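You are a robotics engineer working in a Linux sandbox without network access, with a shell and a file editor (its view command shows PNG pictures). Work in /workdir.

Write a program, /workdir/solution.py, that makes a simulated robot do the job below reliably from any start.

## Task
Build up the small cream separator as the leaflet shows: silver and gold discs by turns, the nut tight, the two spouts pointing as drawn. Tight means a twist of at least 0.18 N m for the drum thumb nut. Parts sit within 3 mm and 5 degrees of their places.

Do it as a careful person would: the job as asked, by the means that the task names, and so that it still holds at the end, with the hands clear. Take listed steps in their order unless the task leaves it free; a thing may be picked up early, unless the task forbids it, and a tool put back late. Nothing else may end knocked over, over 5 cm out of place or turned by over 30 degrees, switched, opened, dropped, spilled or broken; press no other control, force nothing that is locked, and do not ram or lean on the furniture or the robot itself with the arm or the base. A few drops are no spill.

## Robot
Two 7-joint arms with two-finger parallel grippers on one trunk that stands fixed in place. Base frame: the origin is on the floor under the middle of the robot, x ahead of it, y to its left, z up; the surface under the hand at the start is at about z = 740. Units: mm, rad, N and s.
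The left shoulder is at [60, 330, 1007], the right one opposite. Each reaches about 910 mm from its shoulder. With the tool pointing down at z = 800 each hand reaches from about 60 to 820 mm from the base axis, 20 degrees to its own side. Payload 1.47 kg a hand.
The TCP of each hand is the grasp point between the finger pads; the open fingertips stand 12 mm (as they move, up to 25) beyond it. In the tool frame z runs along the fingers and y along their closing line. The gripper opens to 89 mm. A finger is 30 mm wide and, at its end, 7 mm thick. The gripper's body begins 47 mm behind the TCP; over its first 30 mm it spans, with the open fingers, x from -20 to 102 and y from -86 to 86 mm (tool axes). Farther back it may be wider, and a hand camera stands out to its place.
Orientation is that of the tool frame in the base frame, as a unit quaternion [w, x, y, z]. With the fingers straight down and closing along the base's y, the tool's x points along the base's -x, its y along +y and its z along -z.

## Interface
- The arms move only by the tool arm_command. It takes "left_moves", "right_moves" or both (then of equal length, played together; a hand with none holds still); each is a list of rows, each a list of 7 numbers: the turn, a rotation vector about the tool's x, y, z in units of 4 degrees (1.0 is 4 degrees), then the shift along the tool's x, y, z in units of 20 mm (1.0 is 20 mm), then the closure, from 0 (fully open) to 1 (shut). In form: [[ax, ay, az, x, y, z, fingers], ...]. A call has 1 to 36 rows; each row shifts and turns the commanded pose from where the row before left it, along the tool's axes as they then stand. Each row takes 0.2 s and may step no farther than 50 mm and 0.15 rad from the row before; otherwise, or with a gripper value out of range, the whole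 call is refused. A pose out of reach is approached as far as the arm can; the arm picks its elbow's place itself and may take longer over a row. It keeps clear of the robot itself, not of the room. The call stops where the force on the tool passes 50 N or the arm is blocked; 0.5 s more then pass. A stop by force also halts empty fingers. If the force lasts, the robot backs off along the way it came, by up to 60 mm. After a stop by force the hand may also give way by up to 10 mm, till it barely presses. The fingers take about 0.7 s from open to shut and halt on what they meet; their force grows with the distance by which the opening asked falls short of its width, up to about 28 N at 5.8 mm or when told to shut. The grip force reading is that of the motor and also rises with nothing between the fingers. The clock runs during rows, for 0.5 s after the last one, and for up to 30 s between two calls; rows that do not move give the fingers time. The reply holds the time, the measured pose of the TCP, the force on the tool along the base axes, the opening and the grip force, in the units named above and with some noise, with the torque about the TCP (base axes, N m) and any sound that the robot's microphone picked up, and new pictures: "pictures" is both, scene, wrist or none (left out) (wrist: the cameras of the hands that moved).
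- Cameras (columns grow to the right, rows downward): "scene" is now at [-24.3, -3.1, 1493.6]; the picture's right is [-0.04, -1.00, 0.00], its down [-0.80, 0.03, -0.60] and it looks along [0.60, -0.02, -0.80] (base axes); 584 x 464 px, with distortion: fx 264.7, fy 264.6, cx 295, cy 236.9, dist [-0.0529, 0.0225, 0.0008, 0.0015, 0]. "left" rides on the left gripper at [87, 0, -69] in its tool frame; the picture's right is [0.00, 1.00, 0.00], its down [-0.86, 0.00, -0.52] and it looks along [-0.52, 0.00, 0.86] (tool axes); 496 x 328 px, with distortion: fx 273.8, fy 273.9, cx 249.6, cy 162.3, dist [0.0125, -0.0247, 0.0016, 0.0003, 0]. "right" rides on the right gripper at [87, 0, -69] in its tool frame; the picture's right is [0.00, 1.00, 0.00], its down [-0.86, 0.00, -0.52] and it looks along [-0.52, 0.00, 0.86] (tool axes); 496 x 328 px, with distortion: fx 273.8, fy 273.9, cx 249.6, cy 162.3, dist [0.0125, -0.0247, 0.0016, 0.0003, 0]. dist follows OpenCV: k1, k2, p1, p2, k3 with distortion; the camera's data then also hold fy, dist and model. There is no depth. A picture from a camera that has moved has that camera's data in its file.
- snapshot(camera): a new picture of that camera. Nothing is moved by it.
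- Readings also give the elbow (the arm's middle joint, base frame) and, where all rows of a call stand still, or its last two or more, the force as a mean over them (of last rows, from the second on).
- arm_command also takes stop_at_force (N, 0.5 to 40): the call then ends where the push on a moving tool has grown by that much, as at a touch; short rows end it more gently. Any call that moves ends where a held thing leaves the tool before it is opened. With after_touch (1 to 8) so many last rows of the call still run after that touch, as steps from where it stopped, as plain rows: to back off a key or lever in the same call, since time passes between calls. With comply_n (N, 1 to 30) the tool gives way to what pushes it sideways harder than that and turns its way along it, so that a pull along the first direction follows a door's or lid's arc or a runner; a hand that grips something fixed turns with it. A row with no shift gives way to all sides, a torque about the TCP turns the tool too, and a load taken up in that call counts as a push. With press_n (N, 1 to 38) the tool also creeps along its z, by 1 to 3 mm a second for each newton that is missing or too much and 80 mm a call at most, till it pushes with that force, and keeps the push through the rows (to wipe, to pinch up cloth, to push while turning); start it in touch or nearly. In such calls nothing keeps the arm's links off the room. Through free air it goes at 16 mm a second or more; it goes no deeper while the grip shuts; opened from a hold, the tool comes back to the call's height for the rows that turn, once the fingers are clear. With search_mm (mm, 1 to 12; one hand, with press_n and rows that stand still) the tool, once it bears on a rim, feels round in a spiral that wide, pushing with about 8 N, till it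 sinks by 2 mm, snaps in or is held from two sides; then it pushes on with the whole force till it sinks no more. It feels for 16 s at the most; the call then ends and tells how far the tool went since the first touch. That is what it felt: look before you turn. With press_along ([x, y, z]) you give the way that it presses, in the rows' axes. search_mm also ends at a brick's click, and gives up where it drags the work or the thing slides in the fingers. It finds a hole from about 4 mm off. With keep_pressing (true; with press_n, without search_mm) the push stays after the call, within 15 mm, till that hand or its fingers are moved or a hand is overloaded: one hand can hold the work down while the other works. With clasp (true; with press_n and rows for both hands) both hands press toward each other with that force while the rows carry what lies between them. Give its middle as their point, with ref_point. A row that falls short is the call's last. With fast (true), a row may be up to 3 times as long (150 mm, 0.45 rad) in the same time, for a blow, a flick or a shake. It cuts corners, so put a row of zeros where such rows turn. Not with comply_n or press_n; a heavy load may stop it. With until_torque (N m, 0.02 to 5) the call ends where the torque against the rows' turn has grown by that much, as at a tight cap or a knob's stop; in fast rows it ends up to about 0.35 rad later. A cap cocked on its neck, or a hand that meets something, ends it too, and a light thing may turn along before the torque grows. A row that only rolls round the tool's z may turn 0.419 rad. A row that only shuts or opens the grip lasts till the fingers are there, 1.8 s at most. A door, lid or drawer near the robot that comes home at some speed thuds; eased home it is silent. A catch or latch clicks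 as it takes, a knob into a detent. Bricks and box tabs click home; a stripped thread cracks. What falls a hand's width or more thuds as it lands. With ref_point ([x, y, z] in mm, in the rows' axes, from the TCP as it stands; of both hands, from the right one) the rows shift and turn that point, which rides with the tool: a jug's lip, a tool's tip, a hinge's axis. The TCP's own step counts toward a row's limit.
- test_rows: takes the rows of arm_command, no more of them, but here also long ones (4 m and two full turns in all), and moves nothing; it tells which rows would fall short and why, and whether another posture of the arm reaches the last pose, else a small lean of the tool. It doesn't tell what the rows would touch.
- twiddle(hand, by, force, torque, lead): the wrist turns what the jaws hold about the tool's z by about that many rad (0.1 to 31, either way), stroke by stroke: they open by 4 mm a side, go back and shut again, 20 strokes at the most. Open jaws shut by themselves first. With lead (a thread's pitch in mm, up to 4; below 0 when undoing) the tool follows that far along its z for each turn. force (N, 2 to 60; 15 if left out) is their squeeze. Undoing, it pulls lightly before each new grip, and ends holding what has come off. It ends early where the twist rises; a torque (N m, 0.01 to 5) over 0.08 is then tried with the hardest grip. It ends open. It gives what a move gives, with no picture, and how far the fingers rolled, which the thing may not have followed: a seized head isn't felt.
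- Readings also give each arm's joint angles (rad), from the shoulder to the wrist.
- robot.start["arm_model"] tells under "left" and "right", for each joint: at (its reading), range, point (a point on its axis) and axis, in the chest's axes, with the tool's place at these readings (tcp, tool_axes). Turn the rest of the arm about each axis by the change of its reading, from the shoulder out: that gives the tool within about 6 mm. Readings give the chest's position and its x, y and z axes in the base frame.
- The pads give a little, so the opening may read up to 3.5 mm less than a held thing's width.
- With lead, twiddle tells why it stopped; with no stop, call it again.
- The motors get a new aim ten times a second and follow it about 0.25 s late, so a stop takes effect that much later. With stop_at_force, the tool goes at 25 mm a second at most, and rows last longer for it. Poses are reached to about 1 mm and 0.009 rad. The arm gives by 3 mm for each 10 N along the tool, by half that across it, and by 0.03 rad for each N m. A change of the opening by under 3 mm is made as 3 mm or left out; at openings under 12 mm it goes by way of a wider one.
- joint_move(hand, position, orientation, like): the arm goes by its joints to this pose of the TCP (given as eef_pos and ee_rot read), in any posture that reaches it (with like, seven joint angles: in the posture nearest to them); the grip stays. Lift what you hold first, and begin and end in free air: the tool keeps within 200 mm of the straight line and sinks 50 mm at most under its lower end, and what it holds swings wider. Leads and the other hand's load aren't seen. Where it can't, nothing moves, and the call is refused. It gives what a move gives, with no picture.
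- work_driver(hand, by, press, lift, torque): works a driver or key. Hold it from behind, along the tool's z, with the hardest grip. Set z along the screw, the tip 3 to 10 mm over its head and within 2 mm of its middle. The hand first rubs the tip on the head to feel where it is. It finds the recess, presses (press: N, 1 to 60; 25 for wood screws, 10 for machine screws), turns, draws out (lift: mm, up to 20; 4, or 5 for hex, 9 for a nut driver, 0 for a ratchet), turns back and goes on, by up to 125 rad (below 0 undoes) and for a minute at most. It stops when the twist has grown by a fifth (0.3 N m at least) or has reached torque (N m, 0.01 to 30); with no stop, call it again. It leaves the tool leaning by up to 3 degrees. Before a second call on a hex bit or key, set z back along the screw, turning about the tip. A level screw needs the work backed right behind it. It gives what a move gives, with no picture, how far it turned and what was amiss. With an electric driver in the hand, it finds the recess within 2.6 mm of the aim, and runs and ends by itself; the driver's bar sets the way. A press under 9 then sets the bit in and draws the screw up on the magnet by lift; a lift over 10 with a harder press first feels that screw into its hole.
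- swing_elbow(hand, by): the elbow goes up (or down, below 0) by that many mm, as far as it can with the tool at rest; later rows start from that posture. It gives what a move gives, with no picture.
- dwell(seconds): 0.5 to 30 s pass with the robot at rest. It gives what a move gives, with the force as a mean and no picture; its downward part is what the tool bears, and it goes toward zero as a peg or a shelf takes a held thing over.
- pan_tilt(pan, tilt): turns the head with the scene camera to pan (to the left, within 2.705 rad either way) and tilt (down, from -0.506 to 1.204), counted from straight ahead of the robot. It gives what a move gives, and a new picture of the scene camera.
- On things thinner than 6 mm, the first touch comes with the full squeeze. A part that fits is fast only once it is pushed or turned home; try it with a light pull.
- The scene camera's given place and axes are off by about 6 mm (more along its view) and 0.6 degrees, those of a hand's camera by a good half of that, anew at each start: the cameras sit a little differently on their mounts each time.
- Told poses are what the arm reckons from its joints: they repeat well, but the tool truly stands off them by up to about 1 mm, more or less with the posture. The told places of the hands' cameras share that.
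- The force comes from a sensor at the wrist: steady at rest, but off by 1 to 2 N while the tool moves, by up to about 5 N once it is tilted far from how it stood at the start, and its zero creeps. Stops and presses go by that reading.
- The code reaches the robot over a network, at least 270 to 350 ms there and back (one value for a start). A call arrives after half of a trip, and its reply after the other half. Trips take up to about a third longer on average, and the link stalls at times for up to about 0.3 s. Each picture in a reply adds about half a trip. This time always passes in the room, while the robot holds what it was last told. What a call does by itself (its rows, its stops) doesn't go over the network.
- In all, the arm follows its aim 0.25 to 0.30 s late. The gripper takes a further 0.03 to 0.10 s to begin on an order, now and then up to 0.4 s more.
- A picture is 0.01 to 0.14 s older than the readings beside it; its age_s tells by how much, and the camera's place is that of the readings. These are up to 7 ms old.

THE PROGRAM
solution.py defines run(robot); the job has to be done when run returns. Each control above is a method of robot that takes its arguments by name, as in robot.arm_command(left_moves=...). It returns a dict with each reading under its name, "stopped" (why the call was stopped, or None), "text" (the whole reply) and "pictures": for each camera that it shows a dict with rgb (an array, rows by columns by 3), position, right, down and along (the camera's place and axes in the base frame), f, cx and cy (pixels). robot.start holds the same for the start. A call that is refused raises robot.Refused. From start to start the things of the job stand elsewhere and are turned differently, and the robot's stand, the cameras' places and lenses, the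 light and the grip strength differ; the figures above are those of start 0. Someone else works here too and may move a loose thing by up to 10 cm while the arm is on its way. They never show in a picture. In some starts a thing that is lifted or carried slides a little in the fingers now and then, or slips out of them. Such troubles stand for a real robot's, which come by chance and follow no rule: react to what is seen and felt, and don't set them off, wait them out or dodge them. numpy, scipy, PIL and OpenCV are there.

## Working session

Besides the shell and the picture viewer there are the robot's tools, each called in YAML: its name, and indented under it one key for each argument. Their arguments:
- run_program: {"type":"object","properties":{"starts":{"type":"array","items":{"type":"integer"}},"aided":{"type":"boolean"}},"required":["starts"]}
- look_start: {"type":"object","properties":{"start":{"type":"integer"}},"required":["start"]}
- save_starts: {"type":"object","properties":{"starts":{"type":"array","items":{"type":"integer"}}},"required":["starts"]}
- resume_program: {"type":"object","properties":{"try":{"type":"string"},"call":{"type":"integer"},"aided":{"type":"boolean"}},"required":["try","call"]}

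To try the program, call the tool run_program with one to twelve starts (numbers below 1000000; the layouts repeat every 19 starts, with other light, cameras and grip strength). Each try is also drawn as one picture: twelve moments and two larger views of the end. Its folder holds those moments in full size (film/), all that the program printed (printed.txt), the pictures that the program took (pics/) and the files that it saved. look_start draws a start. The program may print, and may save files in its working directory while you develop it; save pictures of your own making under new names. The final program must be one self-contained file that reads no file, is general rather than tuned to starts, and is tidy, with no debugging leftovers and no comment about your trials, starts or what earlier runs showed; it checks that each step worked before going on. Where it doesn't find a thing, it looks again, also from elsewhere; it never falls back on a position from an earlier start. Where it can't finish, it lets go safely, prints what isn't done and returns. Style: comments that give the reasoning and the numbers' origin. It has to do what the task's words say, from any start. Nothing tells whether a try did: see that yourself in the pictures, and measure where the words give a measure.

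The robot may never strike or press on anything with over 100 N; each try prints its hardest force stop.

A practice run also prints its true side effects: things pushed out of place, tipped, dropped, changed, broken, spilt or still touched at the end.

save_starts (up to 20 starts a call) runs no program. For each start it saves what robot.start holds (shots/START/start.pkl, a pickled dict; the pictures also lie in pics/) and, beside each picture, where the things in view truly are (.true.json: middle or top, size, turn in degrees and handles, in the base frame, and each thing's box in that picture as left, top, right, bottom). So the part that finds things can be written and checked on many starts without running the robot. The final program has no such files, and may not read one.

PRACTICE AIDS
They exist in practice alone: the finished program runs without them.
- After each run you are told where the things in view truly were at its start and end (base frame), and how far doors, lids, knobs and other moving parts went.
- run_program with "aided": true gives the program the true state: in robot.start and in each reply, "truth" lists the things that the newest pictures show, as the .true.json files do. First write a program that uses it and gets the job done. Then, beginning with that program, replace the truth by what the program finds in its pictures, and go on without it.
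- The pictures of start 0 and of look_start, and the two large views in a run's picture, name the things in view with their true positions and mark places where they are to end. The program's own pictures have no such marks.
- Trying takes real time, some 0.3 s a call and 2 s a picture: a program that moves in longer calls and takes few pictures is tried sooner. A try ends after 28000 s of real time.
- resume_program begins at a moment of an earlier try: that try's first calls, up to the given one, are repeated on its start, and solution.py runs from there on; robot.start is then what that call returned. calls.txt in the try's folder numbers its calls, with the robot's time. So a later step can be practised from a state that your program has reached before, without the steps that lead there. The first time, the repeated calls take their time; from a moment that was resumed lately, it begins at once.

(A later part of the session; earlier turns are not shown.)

View /workdir/tmp/a.png

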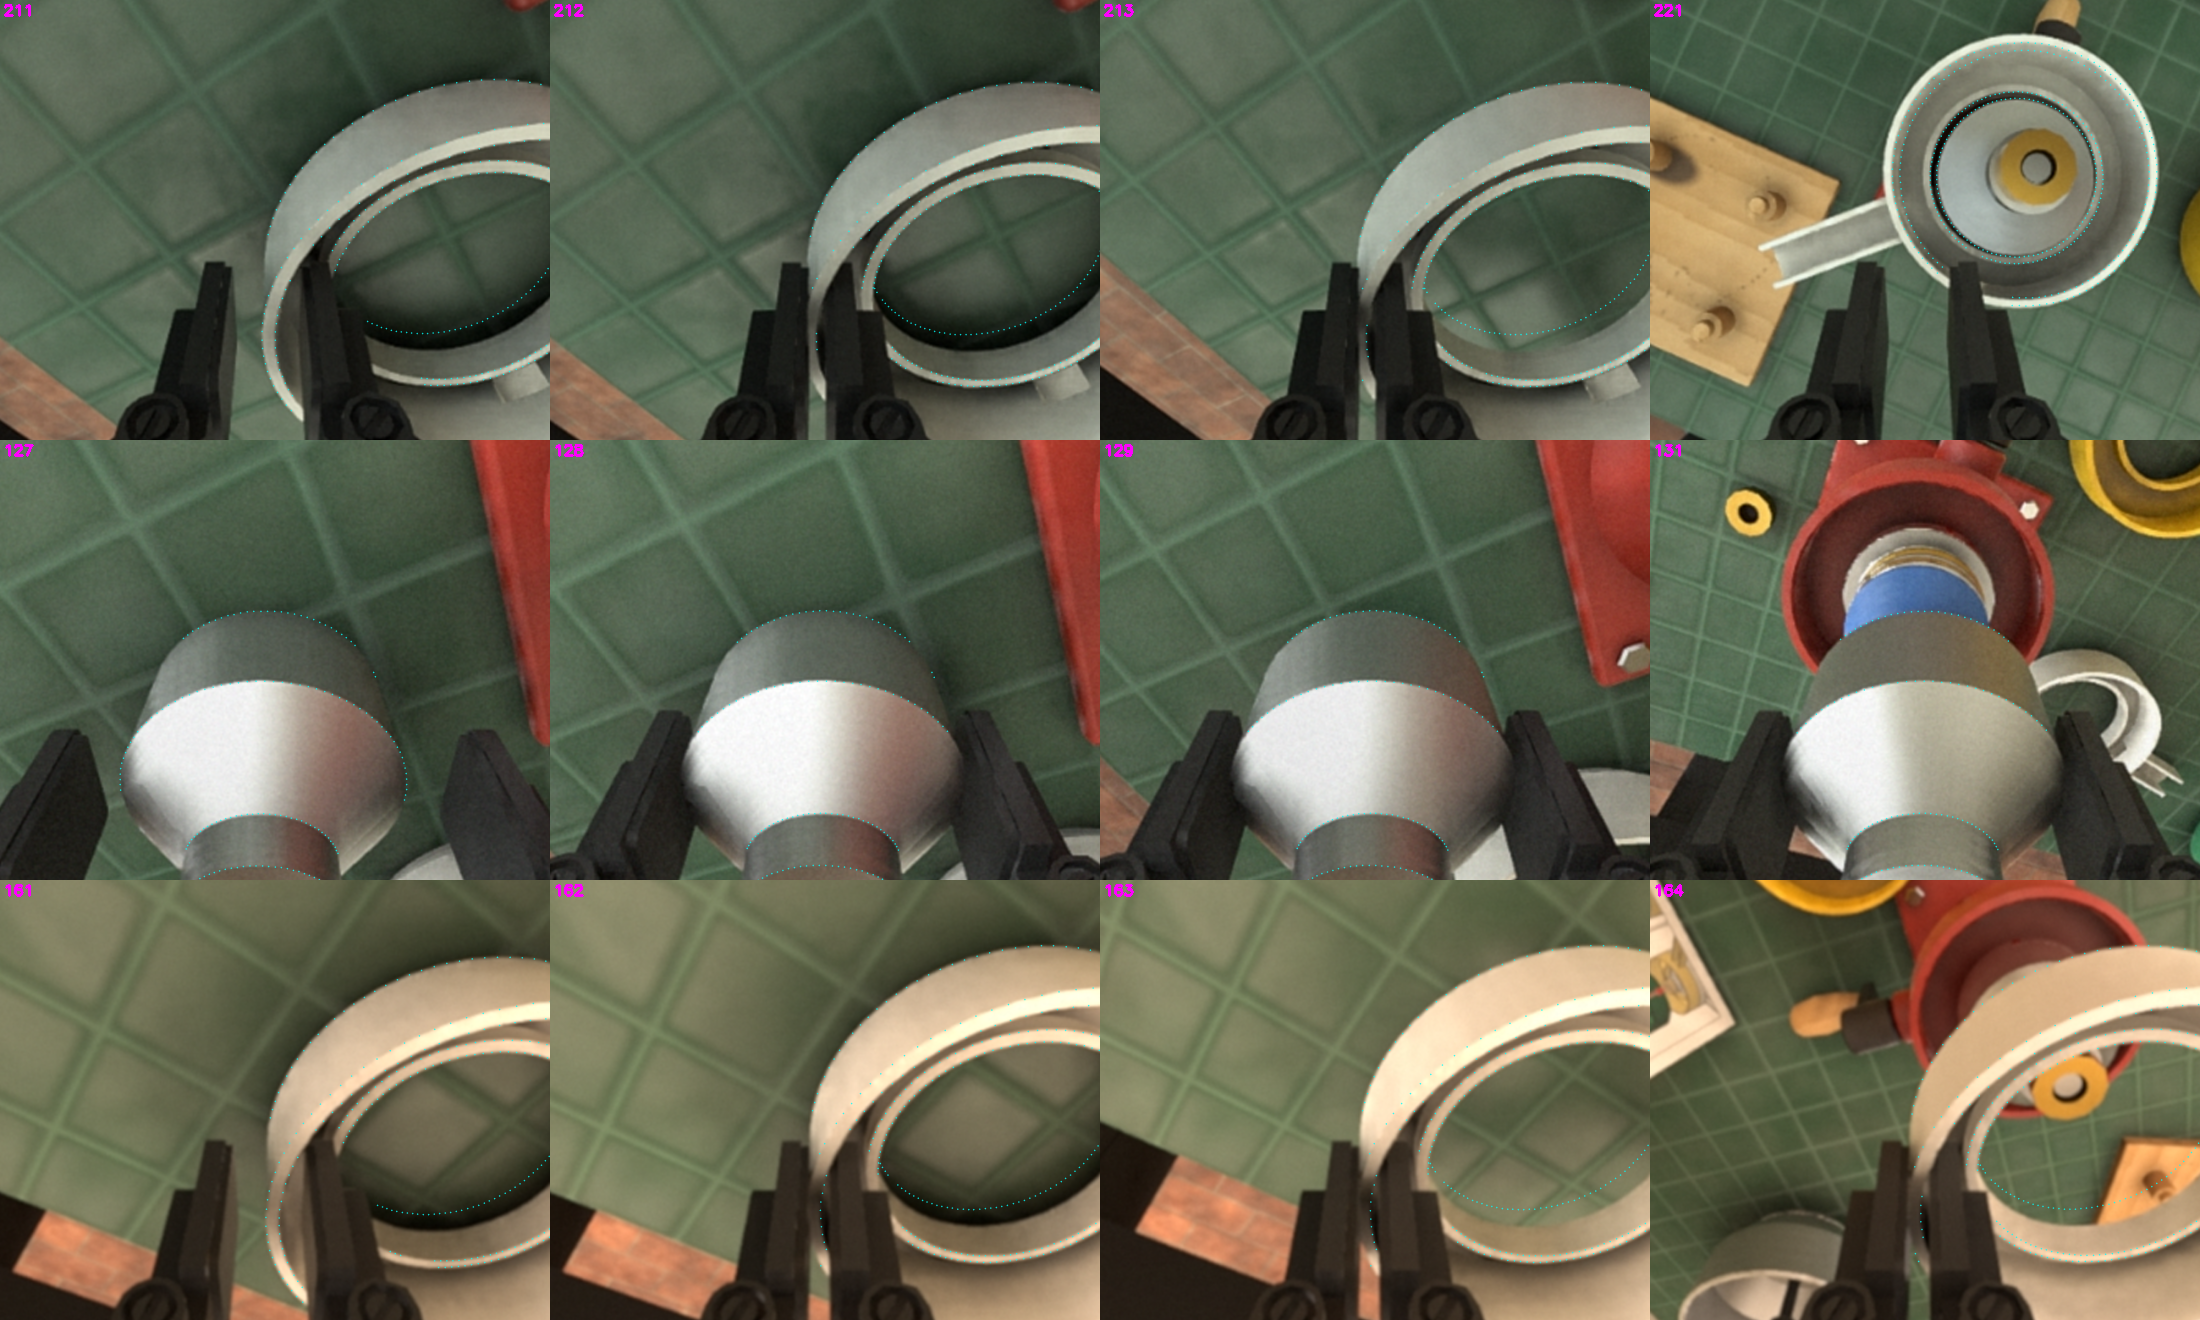

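```bash
cd /workdir/dev; ls; wc -l p*.py; cat p0_head.py p1_vision.py
```

```text
bak
bak2
bak3
bak4
bak5
bd.py
bd2.py
build.py
build.sh
c1.py
c2.py
c3.py
c4.py
cal1.py
cal2.py
ck.py
ck2.py
ck3.py
col1.py
core.py
det1.py
det2.py
det3.py
drops.py
dry.py
dry2.py
dry3.py
e1.py
e2.py
e3.py
e4.py
e5.py
e6.py
e7.py
ed.py
f1.py
fall.py
fin.py
fit.py
fl.py
fl2.py
fl3.py
fl4.py
flip.txt
g1.py
g2.pkl
g2.py
g3.py
gd.py
geo.py
h1.py
h2.py
hook.py
inh.py
jt.py
jumps.py
kin.py
leaf.py
leaf2.py
leaf3.py
lg.py
lib0.py
marks.py
mounts.pkl
old_p4.txt
p0_head.py
p1_vision.py
p2_motion.py
p3_room.py
p4_look.py
p5_job.py
path.py
plate.py
prof.py
r1.py
r2.py
r3.py
rg.py
rg2.py
rg3.py
rz.py
rz2.py
sheet.py
sl2.py
slides.py
sm.sh
t1.py
t2.py
t3.py
t9.py
tr.py
track.py
tro.py
tro2.py
tt.py
u1.py
u2.py
u3.py
why.py
x1.txt
x2.txt
    73 p0_head.py
   677 p1_vision.py
   219 p2_motion.py
   369 p3_room.py
   299 p4_look.py
   532 p5_job.py
    11 path.py
    14 plate.py
     6 prof.py
  2200 total
"""Builds up the small cream separator as its leaflet shows.

The head camera finds the stand and the leaflet. Each hand's camera is then
calibrated on the stand, and finds the parts by fitting their circular edges.
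Each part is looked at before it is taken, while it is held and once it is in
place. A part that was moved or has slipped is searched for and taken anew.

Lengths are in mm and angles in degrees, in the base frame, unless told otherwise.
"""
from itertools import product

import cv2
import numpy as np
from scipy import ndimage
from scipy.spatial.transform import Rotation

# The height of the work surface, as the task gives it.
TABLE = 740.0
UP = np.array([0.0, 0.0, 1.0])


class Trouble(Exception):
    """A step did not work."""


def wrap(angle, period=360.0):
    return (angle + period / 2) % period - period / 2


def toward(angle):
    """The level unit vector at this compass angle (degrees from +x to +y)."""
    angle = np.radians(angle)
    return np.stack([np.cos(angle), np.sin(angle), 0 * angle], -1)


def turned(points, angles):
    """These points turned about the vertical by each of the angles: one row of points for each."""
    x, y, z = np.asarray(points, float).T[..., None]
    return x * toward(angles)[:, None] + y * toward(angles + 90)[:, None] + z * UP


def bearing(vector):
    return np.degrees(np.arctan2(vector[..., 1], vector[..., 0]))


def unit(vector):
    return vector / np.maximum(np.linalg.norm(vector, axis=-1, keepdims=True), 1e-9)


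def tool_axes(pose):
    """Tool axes as columns, for poses (x, y, z, heading, lean, roll).

    At zero angles the fingers point down and the camera side faces +x. A lean
    swings the fingers toward the camera side, about their closing line, so the
    pads stay upright; the heading then turns all of it about the vertical.
    """
    angles = np.asarray(pose, float)[..., 3:] * [1, -1, 1]
    return Rotation.from_euler("ZYX", angles, degrees=True).as_matrix() * [1, -1, -1]


def pose_of(point, axes, near):
    """The pose with these tool axes, its heading within half a turn of `near`."""
    heading, lean, roll = Rotation.from_matrix(axes * [1, -1, -1]).as_euler("ZYX", degrees=True)
    return np.r_[point, near + wrap(heading - near), -lean, roll]


def raised(pose, by):
    return pose + [0, 0, by, 0, 0, 0]


def finger_reach(gap):
    """How far the fingertips stand beyond the TCP: they swing on 52 mm links."""
    return np.sqrt(52.0 ** 2 - (gap / 2 - 10) ** 2) - 26.7


class Shape:
    """A turned part: its section, and the circles where it shows a crisp edge.

    All are in (radius, height over the foot), measured in close pictures. The
    `lower` circles show well only from close by or from the side, and those
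    `under` it only from below.
    """

    CELL = 0.5

    def __init__(self, sections, circles, lower=(), under=()):
        corners = np.concatenate(sections)
        self.radius, self.height = corners.max(0)
        # The wide parts stand on one another's rims, the others are inside them.
        self.wide = self.radius > 50
        self.circles, self.lower, self.under = list(circles), list(lower), list(under)
        self.solid = np.zeros((int(self.height / self.CELL) + 3, int(self.radius / self.CELL) + 3), np.uint8)
        for section in sections:
            cv2.fillPoly(self.solid, [np.round(np.array(section) / self.CELL).astype(np.int32)], 1)
        self.hull = turned(np.insert(corners, 1, 0, axis=1), np.arange(0, 360, 15.0)).reshape(-1, 3)
        # Cylinders (radius, top) that cover the part; steps of up to 4 mm in height stand in for a cone.
        columns = np.nonzero(self.solid.any(0))[0][::-1]
        tops = np.array([np.nonzero(self.solid[:, column:].any(1))[0][-1] * self.CELL for column in columns])
        last = np.nonzero(np.diff(np.r_[tops // 4, -1]))[0]
        self.steps = np.c_[columns[np.r_[0, last[:-1] + 1]] * self.CELL, tops[last]]

    def contains(self, local):
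        row = np.round(local[..., 2] / self.CELL).astype(int)
        column = np.round(np.hypot(local[..., 0], local[..., 1]) / self.CELL).astype(int)
        rows, columns = self.solid.shape
        return (row >= 0) & (self.solid[np.clip(row, 0, rows - 1), np.minimum(column, columns - 1)] > 0)

    def outline(self, eye, spacing):
        """Points about `spacing` mm apart on the circles that show from this eye, their tangents and circle numbers."""
        circles = self.circles + (self.lower if np.linalg.norm(eye) < 165 or unit(eye)[2] < 0.55 else [])
        points, tangents, numbers = [], [], []
        for number, (radius, height) in enumerate(circles + (self.under if eye[2] < 0 else [])):
            count = int(np.clip(2 * np.pi * radius / spacing, 16, 120))
            angles = (np.arange(count) + 0.5) * 360.0 / count
            points.append(radius * toward(angles) + height * UP)
            tangents.append(toward(angles + 90))
            numbers.append(np.full(count, number))
        return np.concatenate(points), np.concatenate(tangents), np.concatenate(numbers)

    def skin(self):
        """Points spread over the faces that look up."""
        radii = np.linspace(0, self.radius - 1.5, 12)[2:]
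        columns = self.solid[:, np.round(radii / self.CELL).astype(int)]
        tops = (columns * np.arange(len(columns))[:, None]).max(0) * self.CELL
        points = radii[:, None, None] * toward(np.arange(0, 360, 15.0)) + tops[:, None, None] * UP
        return points[columns.any(0)].reshape(-1, 3)


def ring(inner, outer, low, high):
    return [(inner, low), (outer, low), (outer, high), (inner, high)]


def spout(bore):
    return Shape([ring(53.3, 56.6, 8, 38), ring(bore, 53.3, 0, 9), ring(bore, bore + 3.1, 0, 20)],
                 [(56.6, 38), (53.3, 38), (bore + 3.1, 20), (bore, 20)], [(56.6, 8), (bore, 0)])


DISC = Shape([[(7.5, 15), (12.5, 15), (27, 0), (28, 0), (28, 1.5), (13, 16.5), (7.5, 16.5)]],
             [(28, 1.5), (13, 16.5), (7.5, 16.5)], under=[(13, 11.5), (8, 13)])
SHAPES = {
    "stand": Shape([ring(53.8, 57.8, 88, 112),
                    [(0, 0), (44, 0), (36, 25), (36, 60), (57.8, 78), (57.8, 90), (0, 90)],
                    ring(0, 14.8, 88, 95), ring(0, 4.5, 93, 105)],
                   [(57.8, 112), (53.8, 112), (14.8, 95)]),
    "tank": Shape([[(0, 0), (53.3, 0), (57, 11), (82.2, 40), (82.2, 94.5), (79.2, 94.5), (79.2, 41), (54, 13), (0, 13)],
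                   ring(0, 5.5, 10, 86), ring(0, 11.9, 86, 106)],
                  [(82.2, 94.5), (79.6, 94.5), (11.9, 105.8)], [(53.3, 0)]),
    "milk": spout(37.4),
    "cream": spout(31.5),
    "chamber": Shape([ring(53.3, 56.6, 8, 45), ring(4.7, 53.3, 0, 19), ring(27.7, 30.8, 19, 27)],
                     [(56.6, 45), (53.3, 45), (30.8, 27), (27.7, 27), (4.7, 19)], [(56.6, 8), (4.7, 0)]),
    "hood": Shape([[(31, 0), (33.8, 0), (33.8, 31.5), (16, 49), (16, 59.5), (7.5, 59.5), (7.5, 50), (31, 30)]],
                  [(33.8, 31.5), (16, 59.5), (7.5, 59.5)], [(33.8, 0), (31, 0), (16, 49)]),
    "base": Shape([[(0, 0), (33.8, 0), (33.8, 7), (24, 7.4), (13, 19), (13, 21), (7, 21), (7, 67),
                    (6, 68.5), (6, 77), (5.1, 77.8), (0, 77.8)]],
                  [(33.8, 7), (24, 7.4), (13, 21), (5.1, 77.8)], [(33.8, 0)]),
    "top": Shape([[(7.5, 15), (12.5, 15), (27.3, 0), (28.3, 0), (28.3, 1.5), (13, 17), (11.2, 17),
                   (11.2, 26.8), (7.5, 26.8)]],
                 [(28.3, 1.5), (11.2, 26.8), (7.5, 26.8)], under=[(13, 11.5), (8, 13)]),
    "silver": DISC,
    "gold": DISC,
    "float": Shape([ring(0, 25, 0, 8.4), ring(0, 6.5, 8.4, 22.4)], [(24.8, 8.4), (6.5, 22.4)], [(25, 0.5)]),
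    "nut": Shape([ring(6, 13.1, 0, 13)], [(13.1, 13), (6, 13)], [(13.1, 0), (6, 0)]),
}
NAMES = {"base": "drum base", "silver": "silver disc", "gold": "gold disc", "top": "top disc", "hood": "drum hood",
         "nut": "thumb nut", "milk": "milk spout", "cream": "cream spout", "chamber": "float chamber",
         "float": "float", "tank": "milk tank"}

# Hue (degrees), least saturation and least brightness of the coloured parts; the others are grey or white.
TINTS = {"stand": (-15, 16, 0.3, 0.15), "cream": (28, 65, 0.42, 0.15), "gold": (31, 65, 0.45, 0.25),
         "nut": (24, 68, 0.3, 0.2), "top": (200, 240, 0.25, 0.15), "float": (10, 28, 0.52, 0.55),
         "chamber": (90, 170, 0.19, 0.15), "mat": (65, 175, 0.11, 0.1)}


def tinted(kind, rgb):
    """Which pixels have the colour of this kind of part, or of the mat."""
    hue, saturation, value = np.moveaxis(cv2.cvtColor(rgb / np.float32(255), cv2.COLOR_RGB2HSV), -1, 0)
    if kind not in TINTS:
        return (saturation < 0.36) & (value > 0.2) & ~(tinted("mat", rgb) & (value < 0.56))
    low, high, vivid, bright = TINTS[kind]
    return ((hue - low) % 360 < high - low) & (saturation > vivid) & (value > bright)


class Body:
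    """A part at a place: the middle of its foot, its axes and, where it matters, its turn.

    Glare and blur make a part look up to 0.3 mm larger or smaller. That is its
    swell, which would otherwise be taken for a change of distance.
    """

    def __init__(self, kind, foot, axes=np.eye(3), yaw=None, swell=0.0):
        self.kind, self.shape = kind, SHAPES[kind]
        self.foot, self.axes, self.yaw, self.swell = np.array(foot, float), axes, yaw, swell
        self.merit = 0.0

    def shifted(self, step, pivot=0.0):
        """Moved by step[:3], and tipped by step[3:5] (rad, own x and y) about its axis point `pivot` mm up."""
        axes = self.axes @ Rotation.from_rotvec([step[3], step[4], 0]).as_matrix()
        return Body(self.kind, self.at(pivot) + step[:3] - pivot * axes[:, 2], axes, self.yaw, self.swell)

    def at(self, height):
        return self.foot + height * self.axes[:, 2]

    def middle(self):
        return self.at(self.shape.height / 2)

    def lowest(self):
        return self.world(self.shape.hull)[:, 2].min()

    def world(self, local):
        return local @ self.axes.T + self.foot

    def tip_angle(self):
        return np.degrees(np.arccos(np.clip(self.axes[2, 2], -1, 1)))

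    def hides(self, points, eye):
        """Which points lie behind this part. The first 2 mm are spared for its own edges."""
        local, way = (points - self.foot) @ self.axes, unit(eye - points) @ self.axes
        way[abs(way) < 1e-6] = 1e-6
        reach = self.shape.radius
        ends = (np.array([[-reach, -reach, 0], [reach, reach, self.shape.height]])[:, None] - local) / way
        enter, leave = np.maximum(ends.min(0).max(1), 2.0), ends.max(0).min(1)
        hidden = leave > enter
        if hidden.any():
            steps = enter[hidden, None] + np.arange(0, (leave - enter).max(), 1.5)
            hidden[hidden] = self.shape.contains(local[hidden, None] + way[hidden, None] * steps[..., None]).any(1)
        return hidden


class View:
    """A picture with its camera. `mount` corrects the told camera: shift and turn in its own axes."""

    def __init__(self, picture, mount=np.zeros(6), tool=None, gap=None):
        self.picture, self.tool, self.gap = picture, tool, gap
        self.rgb = np.asarray(picture["rgb"], np.float32)
        self.focal = np.array([picture["f"], picture.get("fy", picture["f"])])
        self.centre = np.array([picture["cx"], picture["cy"]])
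        self.dist = np.array(picture.get("dist", np.zeros(5)), float)
        left, _, right = np.linalg.svd(np.array([picture["right"], picture["down"], picture["along"]], float))
        self.told = left @ right
        self.remount(mount)
        self.clear, self.edge_field = self.finger_free(), None

    def remount(self, mount):
        self.eye = np.array(self.picture["position"], float) + mount[:3] @ self.told
        self.axes = Rotation.from_rotvec(mount[3:]).as_matrix().T @ self.told

    def project(self, points):
        local = (points - self.eye) @ self.axes.T
        flat = np.clip(local[..., :2] / np.maximum(local[..., 2:], 1.0), -1.6, 1.6)
        x, y = flat[..., 0], flat[..., 1]
        k1, k2, p1, p2, k3 = self.dist
        r2 = x * x + y * y
        gain = 1 + r2 * (k1 + r2 * (k2 + r2 * k3))
        bent = np.stack([x * gain + 2 * p1 * x * y + p2 * (r2 + 2 * x * x),
                         y * gain + p1 * (r2 + 2 * y * y) + 2 * p2 * x * y], -1)
        return bent * self.focal + self.centre

    def on_level(self, pixels, height):
        """Where the rays through these pixels meet the level plane at this height."""
        flat = ((np.asarray(pixels, float) - self.centre) / self.focal).reshape(-1, 1, 2)
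        flat = cv2.undistortPoints(flat, np.eye(3), self.dist).reshape(-1, 2)
        rays = np.c_[flat, np.ones(len(flat))] @ self.axes
        return self.eye + rays * ((height - self.eye[2]) / np.minimum(rays[:, 2], -1e-3))[:, None]

    def finger_free(self):
        """The pixels that neither the picture's border nor the hand's own fingers spoil."""
        clear = np.zeros(self.rgb.shape[:2], np.uint8)
        clear[3:-3, 3:-3] = 1
        if self.tool is not None:
            tip, axes = finger_reach(self.gap), tool_axes(self.tool)
            # Pad, back plate and link, each as (half width, inner y, outer y, from z, to z) and 1 mm oversize.
            for wide, inner, outer, low, high in ((16, -1, 8, 1, -40), (11, 0, 14, -9, -40), (16, -2, 20, -36, -62)):
                for side in (-1, 1):
                    box = np.array([(x, side * (self.gap / 2 + y), tip + z)
                                    for x in (-wide, wide) for y in (inner, outer) for z in (low, high)])
                    corners = np.round(self.project(box @ axes.T + self.tool[:3])).astype(np.int32)
                    cv2.fillConvexPoly(clear, cv2.convexHull(corners), 0)
        return clear

    def sample(self, image, pixels, method=cv2.INTER_LINEAR):
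        """The image's values at a two-dimensional array of pixel places; zero outside it."""
        return cv2.remap(image, pixels.astype(np.float32), None, method)

    def shows(self, points, blockers=()):
        seen = self.sample(self.clear, self.project(points)[None], cv2.INTER_NEAREST)[0] > 0
        for body in blockers:
< truncated lines 400-593 >
... {}, {}

    def level(self, height):
        """Colours and edge directions on the plane at this height, to the nearest 2 mm."""
        height = 2 * round(height / 2)
        if height not in self.levels:
            pixels = self.view.project(np.dstack([self.places, np.full(self.places.shape[:2], height)]))
            rgb = self.view.sample(self.view.rgb, pixels)
            clear = self.view.sample(self.view.clear, pixels, cv2.INTER_NEAREST)[..., None]
            self.levels[height] = rgb * clear, edge_field(rgb, 0.6) * clear
        return self.levels[height]

    def offsets(self, radius):
        line = np.arange(-int(radius / self.cell) - 2, int(radius / self.cell) + 3) * self.cell
        x, y = np.meshgrid(line.astype(np.float32), line.astype(np.float32))
        return np.hypot(x, y), np.arctan2(y, x)

    @staticmethod
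    def gather(image, kernel):
        return cv2.filter2D(np.ascontiguousarray(image, np.float32), -1, kernel, borderType=cv2.BORDER_CONSTANT)

    def ring_votes(self, radius, height):
        """For each place, how much of a circle round it lies on edges that run its way."""
        if (radius, height) not in self.rings:
            distance, angle = self.offsets(radius)
            band = np.maximum(1 - abs(distance - radius) / self.cell, 0)
            field = self.level(height)[1] / band.sum()
            self.rings[radius, height] = (self.gather(field[..., 0], band * np.cos(2 * angle))
                                          + self.gather(field[..., 1], band * np.sin(2 * angle)))
        return self.rings[radius, height]

    def candidates(self, kind, floor, count):
        """The likeliest places for a part of this kind that stands at the height `floor`."""
        shape = SHAPES[kind]
        radius, height = shape.circles[0]
        distance = self.offsets(radius)[0]
        band = ((distance < radius) & (distance > 0.6 * radius)).astype(np.float32)
        colour = self.gather(tinted(kind, self.level(floor + height)[0]), band / band.sum())
        if colour.max() < 0.25:
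            return []
        votes = np.mean([self.ring_votes(radius, floor + height) for radius, height in shape.circles], 0)
        votes = votes * np.minimum(colour, 0.6)
        peaks = (votes == ndimage.maximum_filter(votes, int(16 / self.cell) + 1)) & (votes > 0.1)
        order = np.argsort(-votes[peaks])[:count]
        return [Body(kind, np.r_[place, floor]) for place in self.places[peaks][order]]


# The heights of the peg board, of a disc that rests on its peg's shoulder, and of the floor of the stand's cup.
BOARD, PEG_SHOULDER, CUP = TABLE + 12, TABLE + 22, TABLE + 90
ON_PEGS = ("silver", "gold", "top")
# The leaflet's steps, each with the height over the table at which the part's foot comes to rest.
STEPS = [("base", 95.0), ("silver", 105.5), ("gold", 110.3), ("silver", 115.0), ("gold", 119.8), ("silver", 124.5),
         ("top", 129.3), ("hood", 103.0), ("nut", 163.0), ("milk", 104.0), ("cream", 134.0), ("chamber", 164.0),
         ("float", 183.0), ("tank", 201.0)]
# The leaflet's top view draws the spouts at these angles from the crank.
TROUGHS = {"milk": 135.0, "cream": -135.0}
PERIODS = {"base": 90.0, "milk": 360.0, "cream": 360.0}


def detect(view, kinds, low=(150, -850), high=(1100, 650)):
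    """The upright parts of these kinds that a picture shows in an area, each with its merit."""
    rows, columns = view.clear.shape
    corners = view.on_level([(0, 0), (columns, 0), (0, rows), (columns, rows)], TABLE)[:, :2]
    low, high = np.maximum(low, corners.min(0) - 40), np.minimum(high, corners.max(0) + 40)
    if (high - low).min() < 20:
        return []
    plan, found = Plan(view, low, high), []
    for kind in kinds:
        for floor in (PEG_SHOULDER, TABLE) if kind in ON_PEGS else (TABLE,):
            for guess in plan.candidates(kind, floor, 5 if kind in ON_PEGS + ("nut",) else 2):
                wide = guess.shape.wide
                body = locate(view, guess, grid(9 if wide else 2, 1.0), STANDING, tries=1 + 2 * wide)
                body.merit *= min(1.0, colouring(view, body) / 0.75) * min(1.0, 0.5 + visible_outline(view, body)[3])
                if body.merit > 0.4:
                    body.swell = 0.0
                    found.append(body)
    return found


def attitudes(count):
    """Axes for a part: upright, upside down, and spread evenly in between along a golden-angle spiral."""
    tips = np.arccos(np.linspace(1, -1, count))
    return Rotation.from_euler("ZY", np.c_[2.4 * np.arange(count), tips]).as_matrix()


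def strays(view, kind, known, floor):
    """Points over this floor with a patch of this kind's colour and size that no known body explains."""
    shape, mask = SHAPES[kind], (tinted(kind, view.rgb) * view.clear).astype(np.float32)
    level = floor + min(shape.radius, shape.height) / 2
    hulls = [body.world(body.shape.hull) for body in known if body.kind != "stand"]
    for x, y, radius, top in (cylinder for body in known for cylinder in appendages(body)):
        band = turned([(radius, 0, top), (radius, 0, top - 20)], np.arange(0, 360, 30.0))
        hulls.append(band.reshape(-1, 3) + [x, y, 0])
    explained = np.zeros(mask.shape, bool)
    for hull in hulls:
        if ((hull - view.eye) @ view.axes[2]).min() > 60:
            cover = np.zeros(mask.shape, np.uint8)
            cv2.fillConvexPoly(cover, cv2.convexHull(np.round(view.project(hull)).astype(np.int32)), 1)
            if (mask * cover).sum() > 0.3 * cover.sum():
                explained |= cover > 0
    mask[explained] = 0
    size = shape.radius / view.scale(view.on_level(view.centre, level)[0])
    patches = cv2.GaussianBlur(mask, (0, 0), 0.5 * size) - 0.8 * cv2.GaussianBlur(mask, (0, 0), 1.2 * size)
    peaks = (patches == ndimage.maximum_filter(patches, int(1.5 * size))) & (patches > 0.17)
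    if not peaks.any():
        return []
    return view.on_level(np.argwhere(peaks)[np.argsort(-patches[peaks]), ::-1], level)


def tumbled(view, kind, point, floor, blockers):
    """The best few fits of a part that lies anyhow on this floor near a point. Attitudes are tried 8 degrees apart."""
    shape, scale, voted = SHAPES[kind], view.scale(point), []
    shifts, ray = grid(0.45 * shape.radius + 4, 1.5 * scale), unit(view.eye - point)
    for axes in attitudes(650):
        body = Body(kind, point - shape.height / 2 * axes[:, 2], axes)
        body.foot += (floor + 3 - body.lowest()) / ray[2] * ray
        points, tangents, _, _ = visible_outline(view, body)
        if len(points) > 20:
            thinned = slice(None, None, 1 + len(points) // 90)
            votes = view.alignment(body.world(points[thinned]), tangents[thinned] @ axes.T, shifts).mean(1)
            body.foot += shifts[votes.argmax()]
            voted.append((votes.max(), body))
    found = []
    for _, body in sorted(voted, key=lambda pair: -pair[0]):
        if len(found) < 8 and all(body.axes[:, 2] @ other.axes[:, 2] < 0.95 for other in found):
            found.append(body)
    return sorted((judged([view], body, blockers) for body in found), key=lambda body: -body.merit)[:4]


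def judged(views, body, blockers):
    """The body fitted to these pictures in any attitude, with its merit by edges and colour."""
    body = fit(views, body, (2, 2, 2, 0.08, 0.08, 0.1), blockers, body.shape.height / 2, (3.0, 2.0, 1.4, 1.2))
    body.merit = np.mean([match(view, body, blockers) * min(1.0, colouring(view, body, blockers) / 0.6)
                          for view in views])
    return body


def triangulate(views, guess, floor, blockers):
    """The part near a guess that suits all these pictures: each one's fits slide along its sight to suit the others."""
    best = judged(views, guess, blockers)
    for view in views:
        point = (best if best.merit > 0.45 else guess).middle()
        for body in tumbled(view, guess.kind, point, floor, blockers):
            shifts, votes = np.arange(-25.0, 50)[:, None] * unit(view.eye - body.middle()), 0
            for other in views:
                points, tangents, _, _ = visible_outline(other, body, blockers)
                if len(points) > 12:
                    votes = votes + other.alignment(body.world(points), tangents @ body.axes.T, shifts).mean(1)
            body = judged(views, body.shifted(np.r_[shifts[np.argmax(votes)], 0, 0]), blockers)
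            best = max(best, body, key=lambda one: one.merit)
    return best


def appendages(body):
    """Upright cylinders (x, y, radius, top) over a spout's trough, or the stand's plate corners, hub and handle."""
    if body.yaw is None or body.kind == "base":
        return np.zeros((0, 4))
    parts = [(x, y, 26, 13) for x in (-33, 33) for y in (-43, 43)]
    parts += [(x, 0, 17, 82) for x in (66, 84)] + [(x, 0, 15, 35) for x in (108, 122, 136)]
    parts = np.array([(x, 0, 13, 24) for x in range(62, 118, 11)] if body.kind in TROUGHS else parts, float)
    middles = body.foot + turned(parts[:, :3] * [1, 1, 0], np.array([body.yaw]))[0]
    return np.c_[middles[:, :2], parts[:, 2], body.foot[2] + parts[:, 3]]


def footprint(body):
    """Upright cylinders (x, y, radius, top) that cover a part."""
    foot, shape = body.foot, body.shape
    if body.tip_angle() > 10:
        hull, middle = body.world(shape.hull), body.middle()[:2]
        return np.array([(*middle, np.linalg.norm(hull[:, :2] - middle, axis=1).max(), hull[:, 2].max())])
    return np.vstack([[(*foot[:2], radius, foot[2] + top) for radius, top in shape.steps], appendages(body)])


def overlap(one, other):
    """Whether two standing parts would take up the same room."""
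    a, b = footprint(one)[:, None], footprint(other)
    return bool((np.linalg.norm(a[..., :2] - b[:, :2], axis=2) < a[..., 2] + b[:, 2] - 6).any())


def trough_direction(view, body):
    """Where a spout's trough points, or None if not most of it shows.

    The trough is 22 mm wide and reaches out to 123 mm; its top falls from 24 to
    18 mm. Its colour finds it, and its long top edges then give the direction.
    """
    def strip(angles, across, below):
        way, side = toward(angles)[:, None, None], toward(angles + 90)[:, None, None]
        out = np.arange(66.0, 119, 4)[:, None]
        local = out * way + np.array(across)[:, None, None] * side + (30.2 - 0.1 * out - below) * UP
        return (body.foot + local @ Rotation.align_vectors([body.axes[:, 2]], [UP])[0].as_matrix().T).reshape(-1, 3)

    def coloured(points):
        seen = view.shows(points, [body])
        return (tinted(body.kind, view.sample(view.rgb, view.project(points)[None]))[0] & seen).reshape(len(angles), -1)

    angles = np.arange(0.0, 360, 2)
    flanks = coloured(strip(angles, (-22, 22), 4)).mean(1)
    shares = coloured(strip(angles, (-9, -3, 3, 9), 4)).mean(1) - 0.8 * flanks
    if shares.max() < 0.6:
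        return None
    angles = angles[shares.argmax()] + np.arange(-5, 5.1, 0.25)
    points = strip(angles, (-11.2, -8, 8, 11.2), 0)
    tangents = np.repeat(toward(angles) - 0.1 * UP, len(points) // len(angles), axis=0)
    votes = (view.alignment(points, tangents)[0] * view.shows(points, [body])).reshape(len(angles), -1)
    return wrap(angles[ndimage.gaussian_filter1d(votes.mean(1), 3).argmax()])


def crank_direction(views, stand):
    """Where the crank points: the foot plate's edges (108 by 128 mm) give the line, the black hub the end."""
    angles, line = np.arange(0, 360, 0.5), np.linspace(-0.9, 0.9, 12)
    plate = [(54 * end, 64 * along, 8) for end in (-1, 1) for along in line]
    plate += [(54 * along, 64 * end, 8) for end in (-1, 1) for along in line]
    edges = stand.foot + turned(plate, angles).reshape(-1, 3)
    tangents = turned([(0, 1, 0)] * 24 + [(1, 0, 0)] * 24, angles).reshape(-1, 3)
    hub = stand.foot + turned([(x, y, 76) for x in (72, 82, 92) for y in (-7, 0, 7)], angles).reshape(-1, 3)
    votes = np.zeros(len(angles))
    for view in views:
        dark = (view.sample(view.rgb, view.project(hub)[None])[0].max(1) < 75) & view.shows(hub)
        straight = np.concatenate([view.alignment(points, way)[0] * view.shows(points, [stand])
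                                   for points, way in zip(np.split(edges, 4), np.split(tangents, 4))])
        dark = ndimage.uniform_filter1d(dark.reshape(len(angles), -1).mean(1), 60, mode="wrap")
        votes += straight.reshape(len(angles), -1).mean(1) + 0.3 * dark
    return wrap(angles[ndimage.gaussian_filter1d(votes, 2, mode="wrap").argmax()])


def socket_direction(view, base, blockers=()):
    """The turn of the drum base's square socket, and how plainly it shows.

    Four red marks on the side of the flange stand over the socket's flats.
    """
    angles = np.arange(0.0, 360, 1)
    points = base.world(turned([(34.3, 0, height) for height in (1.5, 3, 4.5)], angles).reshape(-1, 3))
    red, green, _ = view.sample(view.rgb, view.project(points)[None])[0].T
    facing = (unit(view.eye - points) * unit((points - base.foot) * [1, 1, 0])).sum(1) > 0.12
    seen = (facing & view.shows(points, blockers)).reshape(360, -1).all(1)
    redness = ((red - green) / (red + green + 30)).reshape(360, -1).mean(1)
    peaks = ndimage.gaussian_filter1d(redness, 1.5, mode="wrap") - ndimage.median_filter(redness, 25, mode="wrap")
    peaks = (peaks * seen).reshape(4, 90).sum(0)
    return float(peaks.argmax()), peaks.max()


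def find_leaflet(view):
    """The middle of the leaflet's lower edge and the direction in which it leans back, or None.

    It is an A3 sheet that leans by 27 degrees: paper inside its outline, mat below and beside it.
    """
    hue, saturation, value = np.moveaxis(cv2.cvtColor(view.rgb / 255, cv2.COLOR_RGB2HSV), -1, 0)
    mat = (hue > 70) & (hue < 190) & (saturation > 0.12)
    if not mat.any():
        return None
    bright = value > 1.4 * np.median(value[mat & (saturation >= np.median(saturation[mat]))])
    paper, mat = bright & (saturation < 0.35), mat & ~bright
    maps = [cv2.GaussianBlur(mask.astype(np.float32), (0, 0), 1.0) for mask in (paper, mat)]

    def sheet(pairs):
        return [(0.454 * up, along, 0.891 * up) for along, up in pairs]

    row = np.linspace(-195, 195, 14)
    inside = sheet([(along, 10) for along in row] + [(end * 202, up) for end in (-1, 1) for up in (25, 60, 95, 130)])
    outside = [(-14, along, 0) for along in row] + sheet([(end * 224, up) for end in (-1, 1) for up in (5, 20, 35, 50)])
    best = (0.0, np.array([750.0, -100.0, TABLE]), 0.0)
    for reach, step, swing, turn in ((480, 12, 40, 4), (15, 3, 5, 1)):
        places = best[1] + grid(reach, step)
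        for angle in best[2] + np.arange(-swing, swing + 1, turn):
            both = [view.sample(image, view.project(places[:, None] + turned(points, np.array([angle]))))
                    for image, points in zip(maps, (inside, outside))]
            votes = (both[0] * both[1]).mean(1)
            if votes.max() > best[0]:
                best = (votes.max(), places[votes.argmax()], angle)
    return best[1:] if best[0] > 0.35 else None
```

```bash
cd /workdir/dev; sed -n 160,375p p1_vision.py
```

```text
    def __init__(self, picture, mount=np.zeros(6), tool=None, gap=None):
        self.picture, self.tool, self.gap = picture, tool, gap
        self.rgb = np.asarray(picture["rgb"], np.float32)
        self.focal = np.array([picture["f"], picture.get("fy", picture["f"])])
        self.centre = np.array([picture["cx"], picture["cy"]])
        self.dist = np.array(picture.get("dist", np.zeros(5)), float)
        left, _, right = np.linalg.svd(np.array([picture["right"], picture["down"], picture["along"]], float))
        self.told = left @ right
        self.remount(mount)
        self.clear, self.edge_field = self.finger_free(), None

    def remount(self, mount):
        self.eye = np.array(self.picture["position"], float) + mount[:3] @ self.told
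        self.axes = Rotation.from_rotvec(mount[3:]).as_matrix().T @ self.told

    def project(self, points):
        local = (points - self.eye) @ self.axes.T
        flat = np.clip(local[..., :2] / np.maximum(local[..., 2:], 1.0), -1.6, 1.6)
        x, y = flat[..., 0], flat[..., 1]
        k1, k2, p1, p2, k3 = self.dist
        r2 = x * x + y * y
        gain = 1 + r2 * (k1 + r2 * (k2 + r2 * k3))
        bent = np.stack([x * gain + 2 * p1 * x * y + p2 * (r2 + 2 * x * x),
                         y * gain + p1 * (r2 + 2 * y * y) + 2 * p2 * x * y], -1)
        return bent * self.focal + self.centre

    def on_level(self, pixels, height):
        """Where the rays through these pixels meet the level plane at this height."""
        flat = ((np.asarray(pixels, float) - self.centre) / self.focal).reshape(-1, 1, 2)
        flat = cv2.undistortPoints(flat, np.eye(3), self.dist).reshape(-1, 2)
        rays = np.c_[flat, np.ones(len(flat))] @ self.axes
        return self.eye + rays * ((height - self.eye[2]) / np.minimum(rays[:, 2], -1e-3))[:, None]

    def finger_free(self):
        """The pixels that neither the picture's border nor the hand's own fingers spoil."""
        clear = np.zeros(self.rgb.shape[:2], np.uint8)
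        clear[3:-3, 3:-3] = 1
        if self.tool is not None:
            tip, axes = finger_reach(self.gap), tool_axes(self.tool)
            # Pad, back plate and link, each as (half width, inner y, outer y, from z, to z) and 1 mm oversize.
            for wide, inner, outer, low, high in ((16, -1, 8, 1, -40), (11, 0, 14, -9, -40), (16, -2, 20, -36, -62)):
                for side in (-1, 1):
                    box = np.array([(x, side * (self.gap / 2 + y), tip + z)
                                    for x in (-wide, wide) for y in (inner, outer) for z in (low, high)])
                    corners = np.round(self.project(box @ axes.T + self.tool[:3])).astype(np.int32)
                    cv2.fillConvexPoly(clear, cv2.convexHull(corners), 0)
        return clear

    def sample(self, image, pixels, method=cv2.INTER_LINEAR):
        """The image's values at a two-dimensional array of pixel places; zero outside it."""
        return cv2.remap(image, pixels.astype(np.float32), None, method)

    def shows(self, points, blockers=()):
        seen = self.sample(self.clear, self.project(points)[None], cv2.INTER_NEAREST)[0] > 0
        for body in blockers:
            if seen.any():
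                seen[seen] = ~body.hides(points[seen], self.eye)
        return seen

    def normals(self, points, tangents):
        along = unit(self.project(points + 0.1 * tangents) - self.project(points))
        return np.stack([along[..., 1], -along[..., 0]], -1)

    def edges(self, points, tangents, window):
        """The colour edge within `window` pixels across each curve point: place, normal, strength."""
        pixels, normals = self.project(points), self.normals(points, tangents)
        offsets = np.arange(-window - 1.5, window + 1.51, 0.25)
        strip = self.sample(self.rgb, pixels[:, None] + normals[:, None] * offsets[:, None], cv2.INTER_CUBIC)
        slope = 4 * np.linalg.norm(ndimage.gaussian_filter1d(strip, 2, axis=1, order=1, mode="nearest"), axis=2)
        before, here, after = slope[:, :-2], slope[:, 1:-1], slope[:, 2:]
        # A near weak edge beats a far strong one, as most parts have edges a few pixels apart.
        merit = np.where((here > before) & (here >= after) & (abs(offsets[1:-1]) <= window),
                         np.sqrt(here) * np.exp(-(offsets[1:-1] / window) ** 2), 0)
        pick = np.arange(len(points)), merit.argmax(1)
        bend = np.minimum(before[pick] - 2 * here[pick] + after[pick], -1e-6)
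        offset = offsets[1:-1][pick[1]] + 0.125 * np.clip((before[pick] - after[pick]) / bend, -2, 2)
        return pixels + normals * offset[:, None], normals, np.where(merit[pick] > 0, here[pick], 0)

    def alignment(self, points, tangents, shifts=np.zeros((1, 3))):
        """For each shift of these curve points: 1 on a strong edge that runs their way, -1 across one."""
        if self.edge_field is None:
            self.edge_field = edge_field(self.rgb)
        x, y = self.normals(points, tangents).T
        found = self.sample(self.edge_field, self.project(points + shifts[:, None]))
        return found[..., 0] * (x * x - y * y) + found[..., 1] * 2 * x * y

    def scale(self, point):
        """Millimetres per pixel at this point."""
        return np.linalg.norm(point - self.eye) / self.focal[0]


def edge_field(rgb, blur=0.8):
    """Doubling the angle makes light-to-dark and dark-to-light edges alike; 4 levels a pixel count half."""
    smooth = cv2.GaussianBlur(rgb, (0, 0), blur)
    across, down = cv2.Sobel(smooth, -1, 1, 0, scale=1 / 8), cv2.Sobel(smooth, -1, 0, 1, scale=1 / 8)
    xx, yy, xy = (product @ np.ones(3, np.float32) for product in (across * across, down * down, across * down))
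    size = np.sqrt(xx + yy)
    return np.dstack([xx - yy, 2 * xy]) / ((size + 4.0) * (size + 1e-3))[..., None]


FIXED = 1e-4
STANDING = (2, 2, 0.5, FIXED, FIXED, 0.3)
TIPPED = (2, 2, 1, 0.04, 0.04, 0.1)


def solve(misses, values, spread, scale):
    """Two rounds of robust Gauss-Newton; `spread` is how far each value is expected to be from zero."""
    for _ in range(2):
        miss = misses(values)
        slopes = np.stack([misses(values + 1e-3 * probe) - miss for probe in np.diag(spread)], 1) * 1e3
        weights = 1 / (1 + (miss / scale) ** 2)
        normal = slopes.T @ (slopes * weights[:, None]) + np.eye(len(values))
        values = values - spread * np.linalg.solve(normal, slopes.T @ (miss * weights) + values / spread)
    return values


def visible_outline(view, body, blockers=()):
    """The outline points that this view shows (own axes), their tangents, circles and share of the whole."""
    spacing = 3 * view.scale(body.at(body.shape.height))
    points, tangents, numbers = body.shape.outline((view.eye - body.foot) @ body.axes, spacing)
    seen = view.shows(body.world(points), [body, *blockers])
    points = points + body.swell * np.cross(tangents, UP)
    return points[seen], tangents[seen], numbers[seen], seen.sum() / (numbers < len(body.shape.circles)).sum()


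def grid(reach, step):
    """Level shifts within `reach` mm."""
    line = np.arange(-np.ceil(reach / step), np.ceil(reach / step) + 1) * step
    shifts = np.stack(np.meshgrid(line, line, [0.0]), -1).reshape(-1, 3)
    return shifts[np.linalg.norm(shifts, axis=1) <= reach + step / 2]


def match(view, body, blockers=()):
    """The share of the visible outline that lies within 0.8 pixels of an edge running its way."""
    points, tangents, numbers, share = visible_outline(view, body, blockers)
    if share < 0.15:
        return 0.0
    points, tangents = body.world(points), tangents @ body.axes.T
    found, normals, strength = view.edges(points, tangents, 1.5)
    hit = ((strength > 3) & (abs(((found - view.project(points)) * normals).sum(1)) < 0.8)
           & (view.alignment(points, tangents)[0] > 0.15))
    counts = np.bincount(numbers)
    weights = np.minimum(counts, 12)
    return float((np.bincount(numbers, hit) / np.maximum(counts, 1) * weights).sum() / weights.sum())


def sighted(view, body, window, blockers=()):
    """The visible outline points, their outward directions, the edges found near them and their weighted normals."""
    points, tangents, _, _ = visible_outline(view, body, blockers)
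    if len(points) < 12:
        return None
    found, normals, strength = view.edges(body.world(points), tangents @ body.axes.T, window)
    return points, np.cross(tangents, UP), found, normals * (strength / (strength + 6))[:, None]


def fit(views, body, spread, blockers=(), pivot=0.0, windows=(2.0, 1.4, 1.2)):
    """Refine a body's place on the pictures' edges. `spread`: the doubt in x, y, z, both tips (rad) and swell."""
    def placed(step):
        moved = body.shifted(step, pivot)
        moved.swell += step[5]
        return moved

    step = np.zeros(6)
    for window in windows:
        sights = [(view, *sight) for view in views if (sight := sighted(view, placed(step), window, blockers))]

        def misses(trial, swell=step[5]):
            moved = placed(trial)
            return np.concatenate([((view.project(moved.world(points + (trial[5] - swell) * outward)) - found)
                                    * normals).sum(1) for view, points, outward, found, normals in sights])

        if sights:
            step = solve(misses, step, np.array(spread), window / 4)
    return placed(step)


def locate(view, body, shifts, spread, blockers=(), tries=3, pivot=0.0):
    """Try these shifts of a body, refine the best few that lie well apart, and keep the one that matches best."""
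    points, tangents, _, _ = visible_outline(view, body, blockers)
    best = body.shifted(np.zeros(5))
    if len(points) < 12:
        return best
    thinned = slice(None, None, 1 + len(points) // 160)
    votes = view.alignment(body.world(points[thinned]), tangents[thinned] @ body.axes.T, shifts).mean(1)
    for _ in range(tries):
        shift = shifts[votes.argmax()]
        found = fit([view], body.shifted(np.r_[shift, 0, 0]), spread, blockers, pivot=pivot)
        found.merit = match(view, found, blockers)
        best = max(best, found, key=lambda one: one.merit)
        votes[np.linalg.norm(shifts - shift, axis=1) < 2.5] = -1
        if best.merit > 0.85 or votes.max() < 0:
            break
    return best


def calibrate(views, stand):
    """The camera's true seat on the hand, and the stand's place, from several views of the stand.

    The seat is off by some 4 mm and 0.4 degrees. Each view may also be off by
    0.3 mm of its own, because the tool stands a little off its told pose.
    """
    guesses = []
    for view in views:
        depths = np.arange(-12, 12.1, 2)[:, None, None] * unit(stand.at(105) - view.eye)
        guesses.append(locate(view, stand, (grid(14, 1.2) + depths).reshape(-1, 3), (2, 2, 2, FIXED, FIXED, FIXED)))
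    spread = np.r_[[4.0] * 3, [0.007] * 3, 30, 30, 1.0, [0.3] * 3 * len(views)]
    values = np.zeros(len(spread))

    def placed(trial):
        for view in views:
            view.remount(trial[:6])
        return [stand.shifted(np.r_[trial[6:9] + own, 0, 0]) for own in trial[9:].reshape(-1, 3)]

    for scale in (5.0, 1.0, 0.4, 0.4):
        sights = [sighted(view, guess, 1.5) for view, guess in zip(views, guesses)]
        if None in sights:
```

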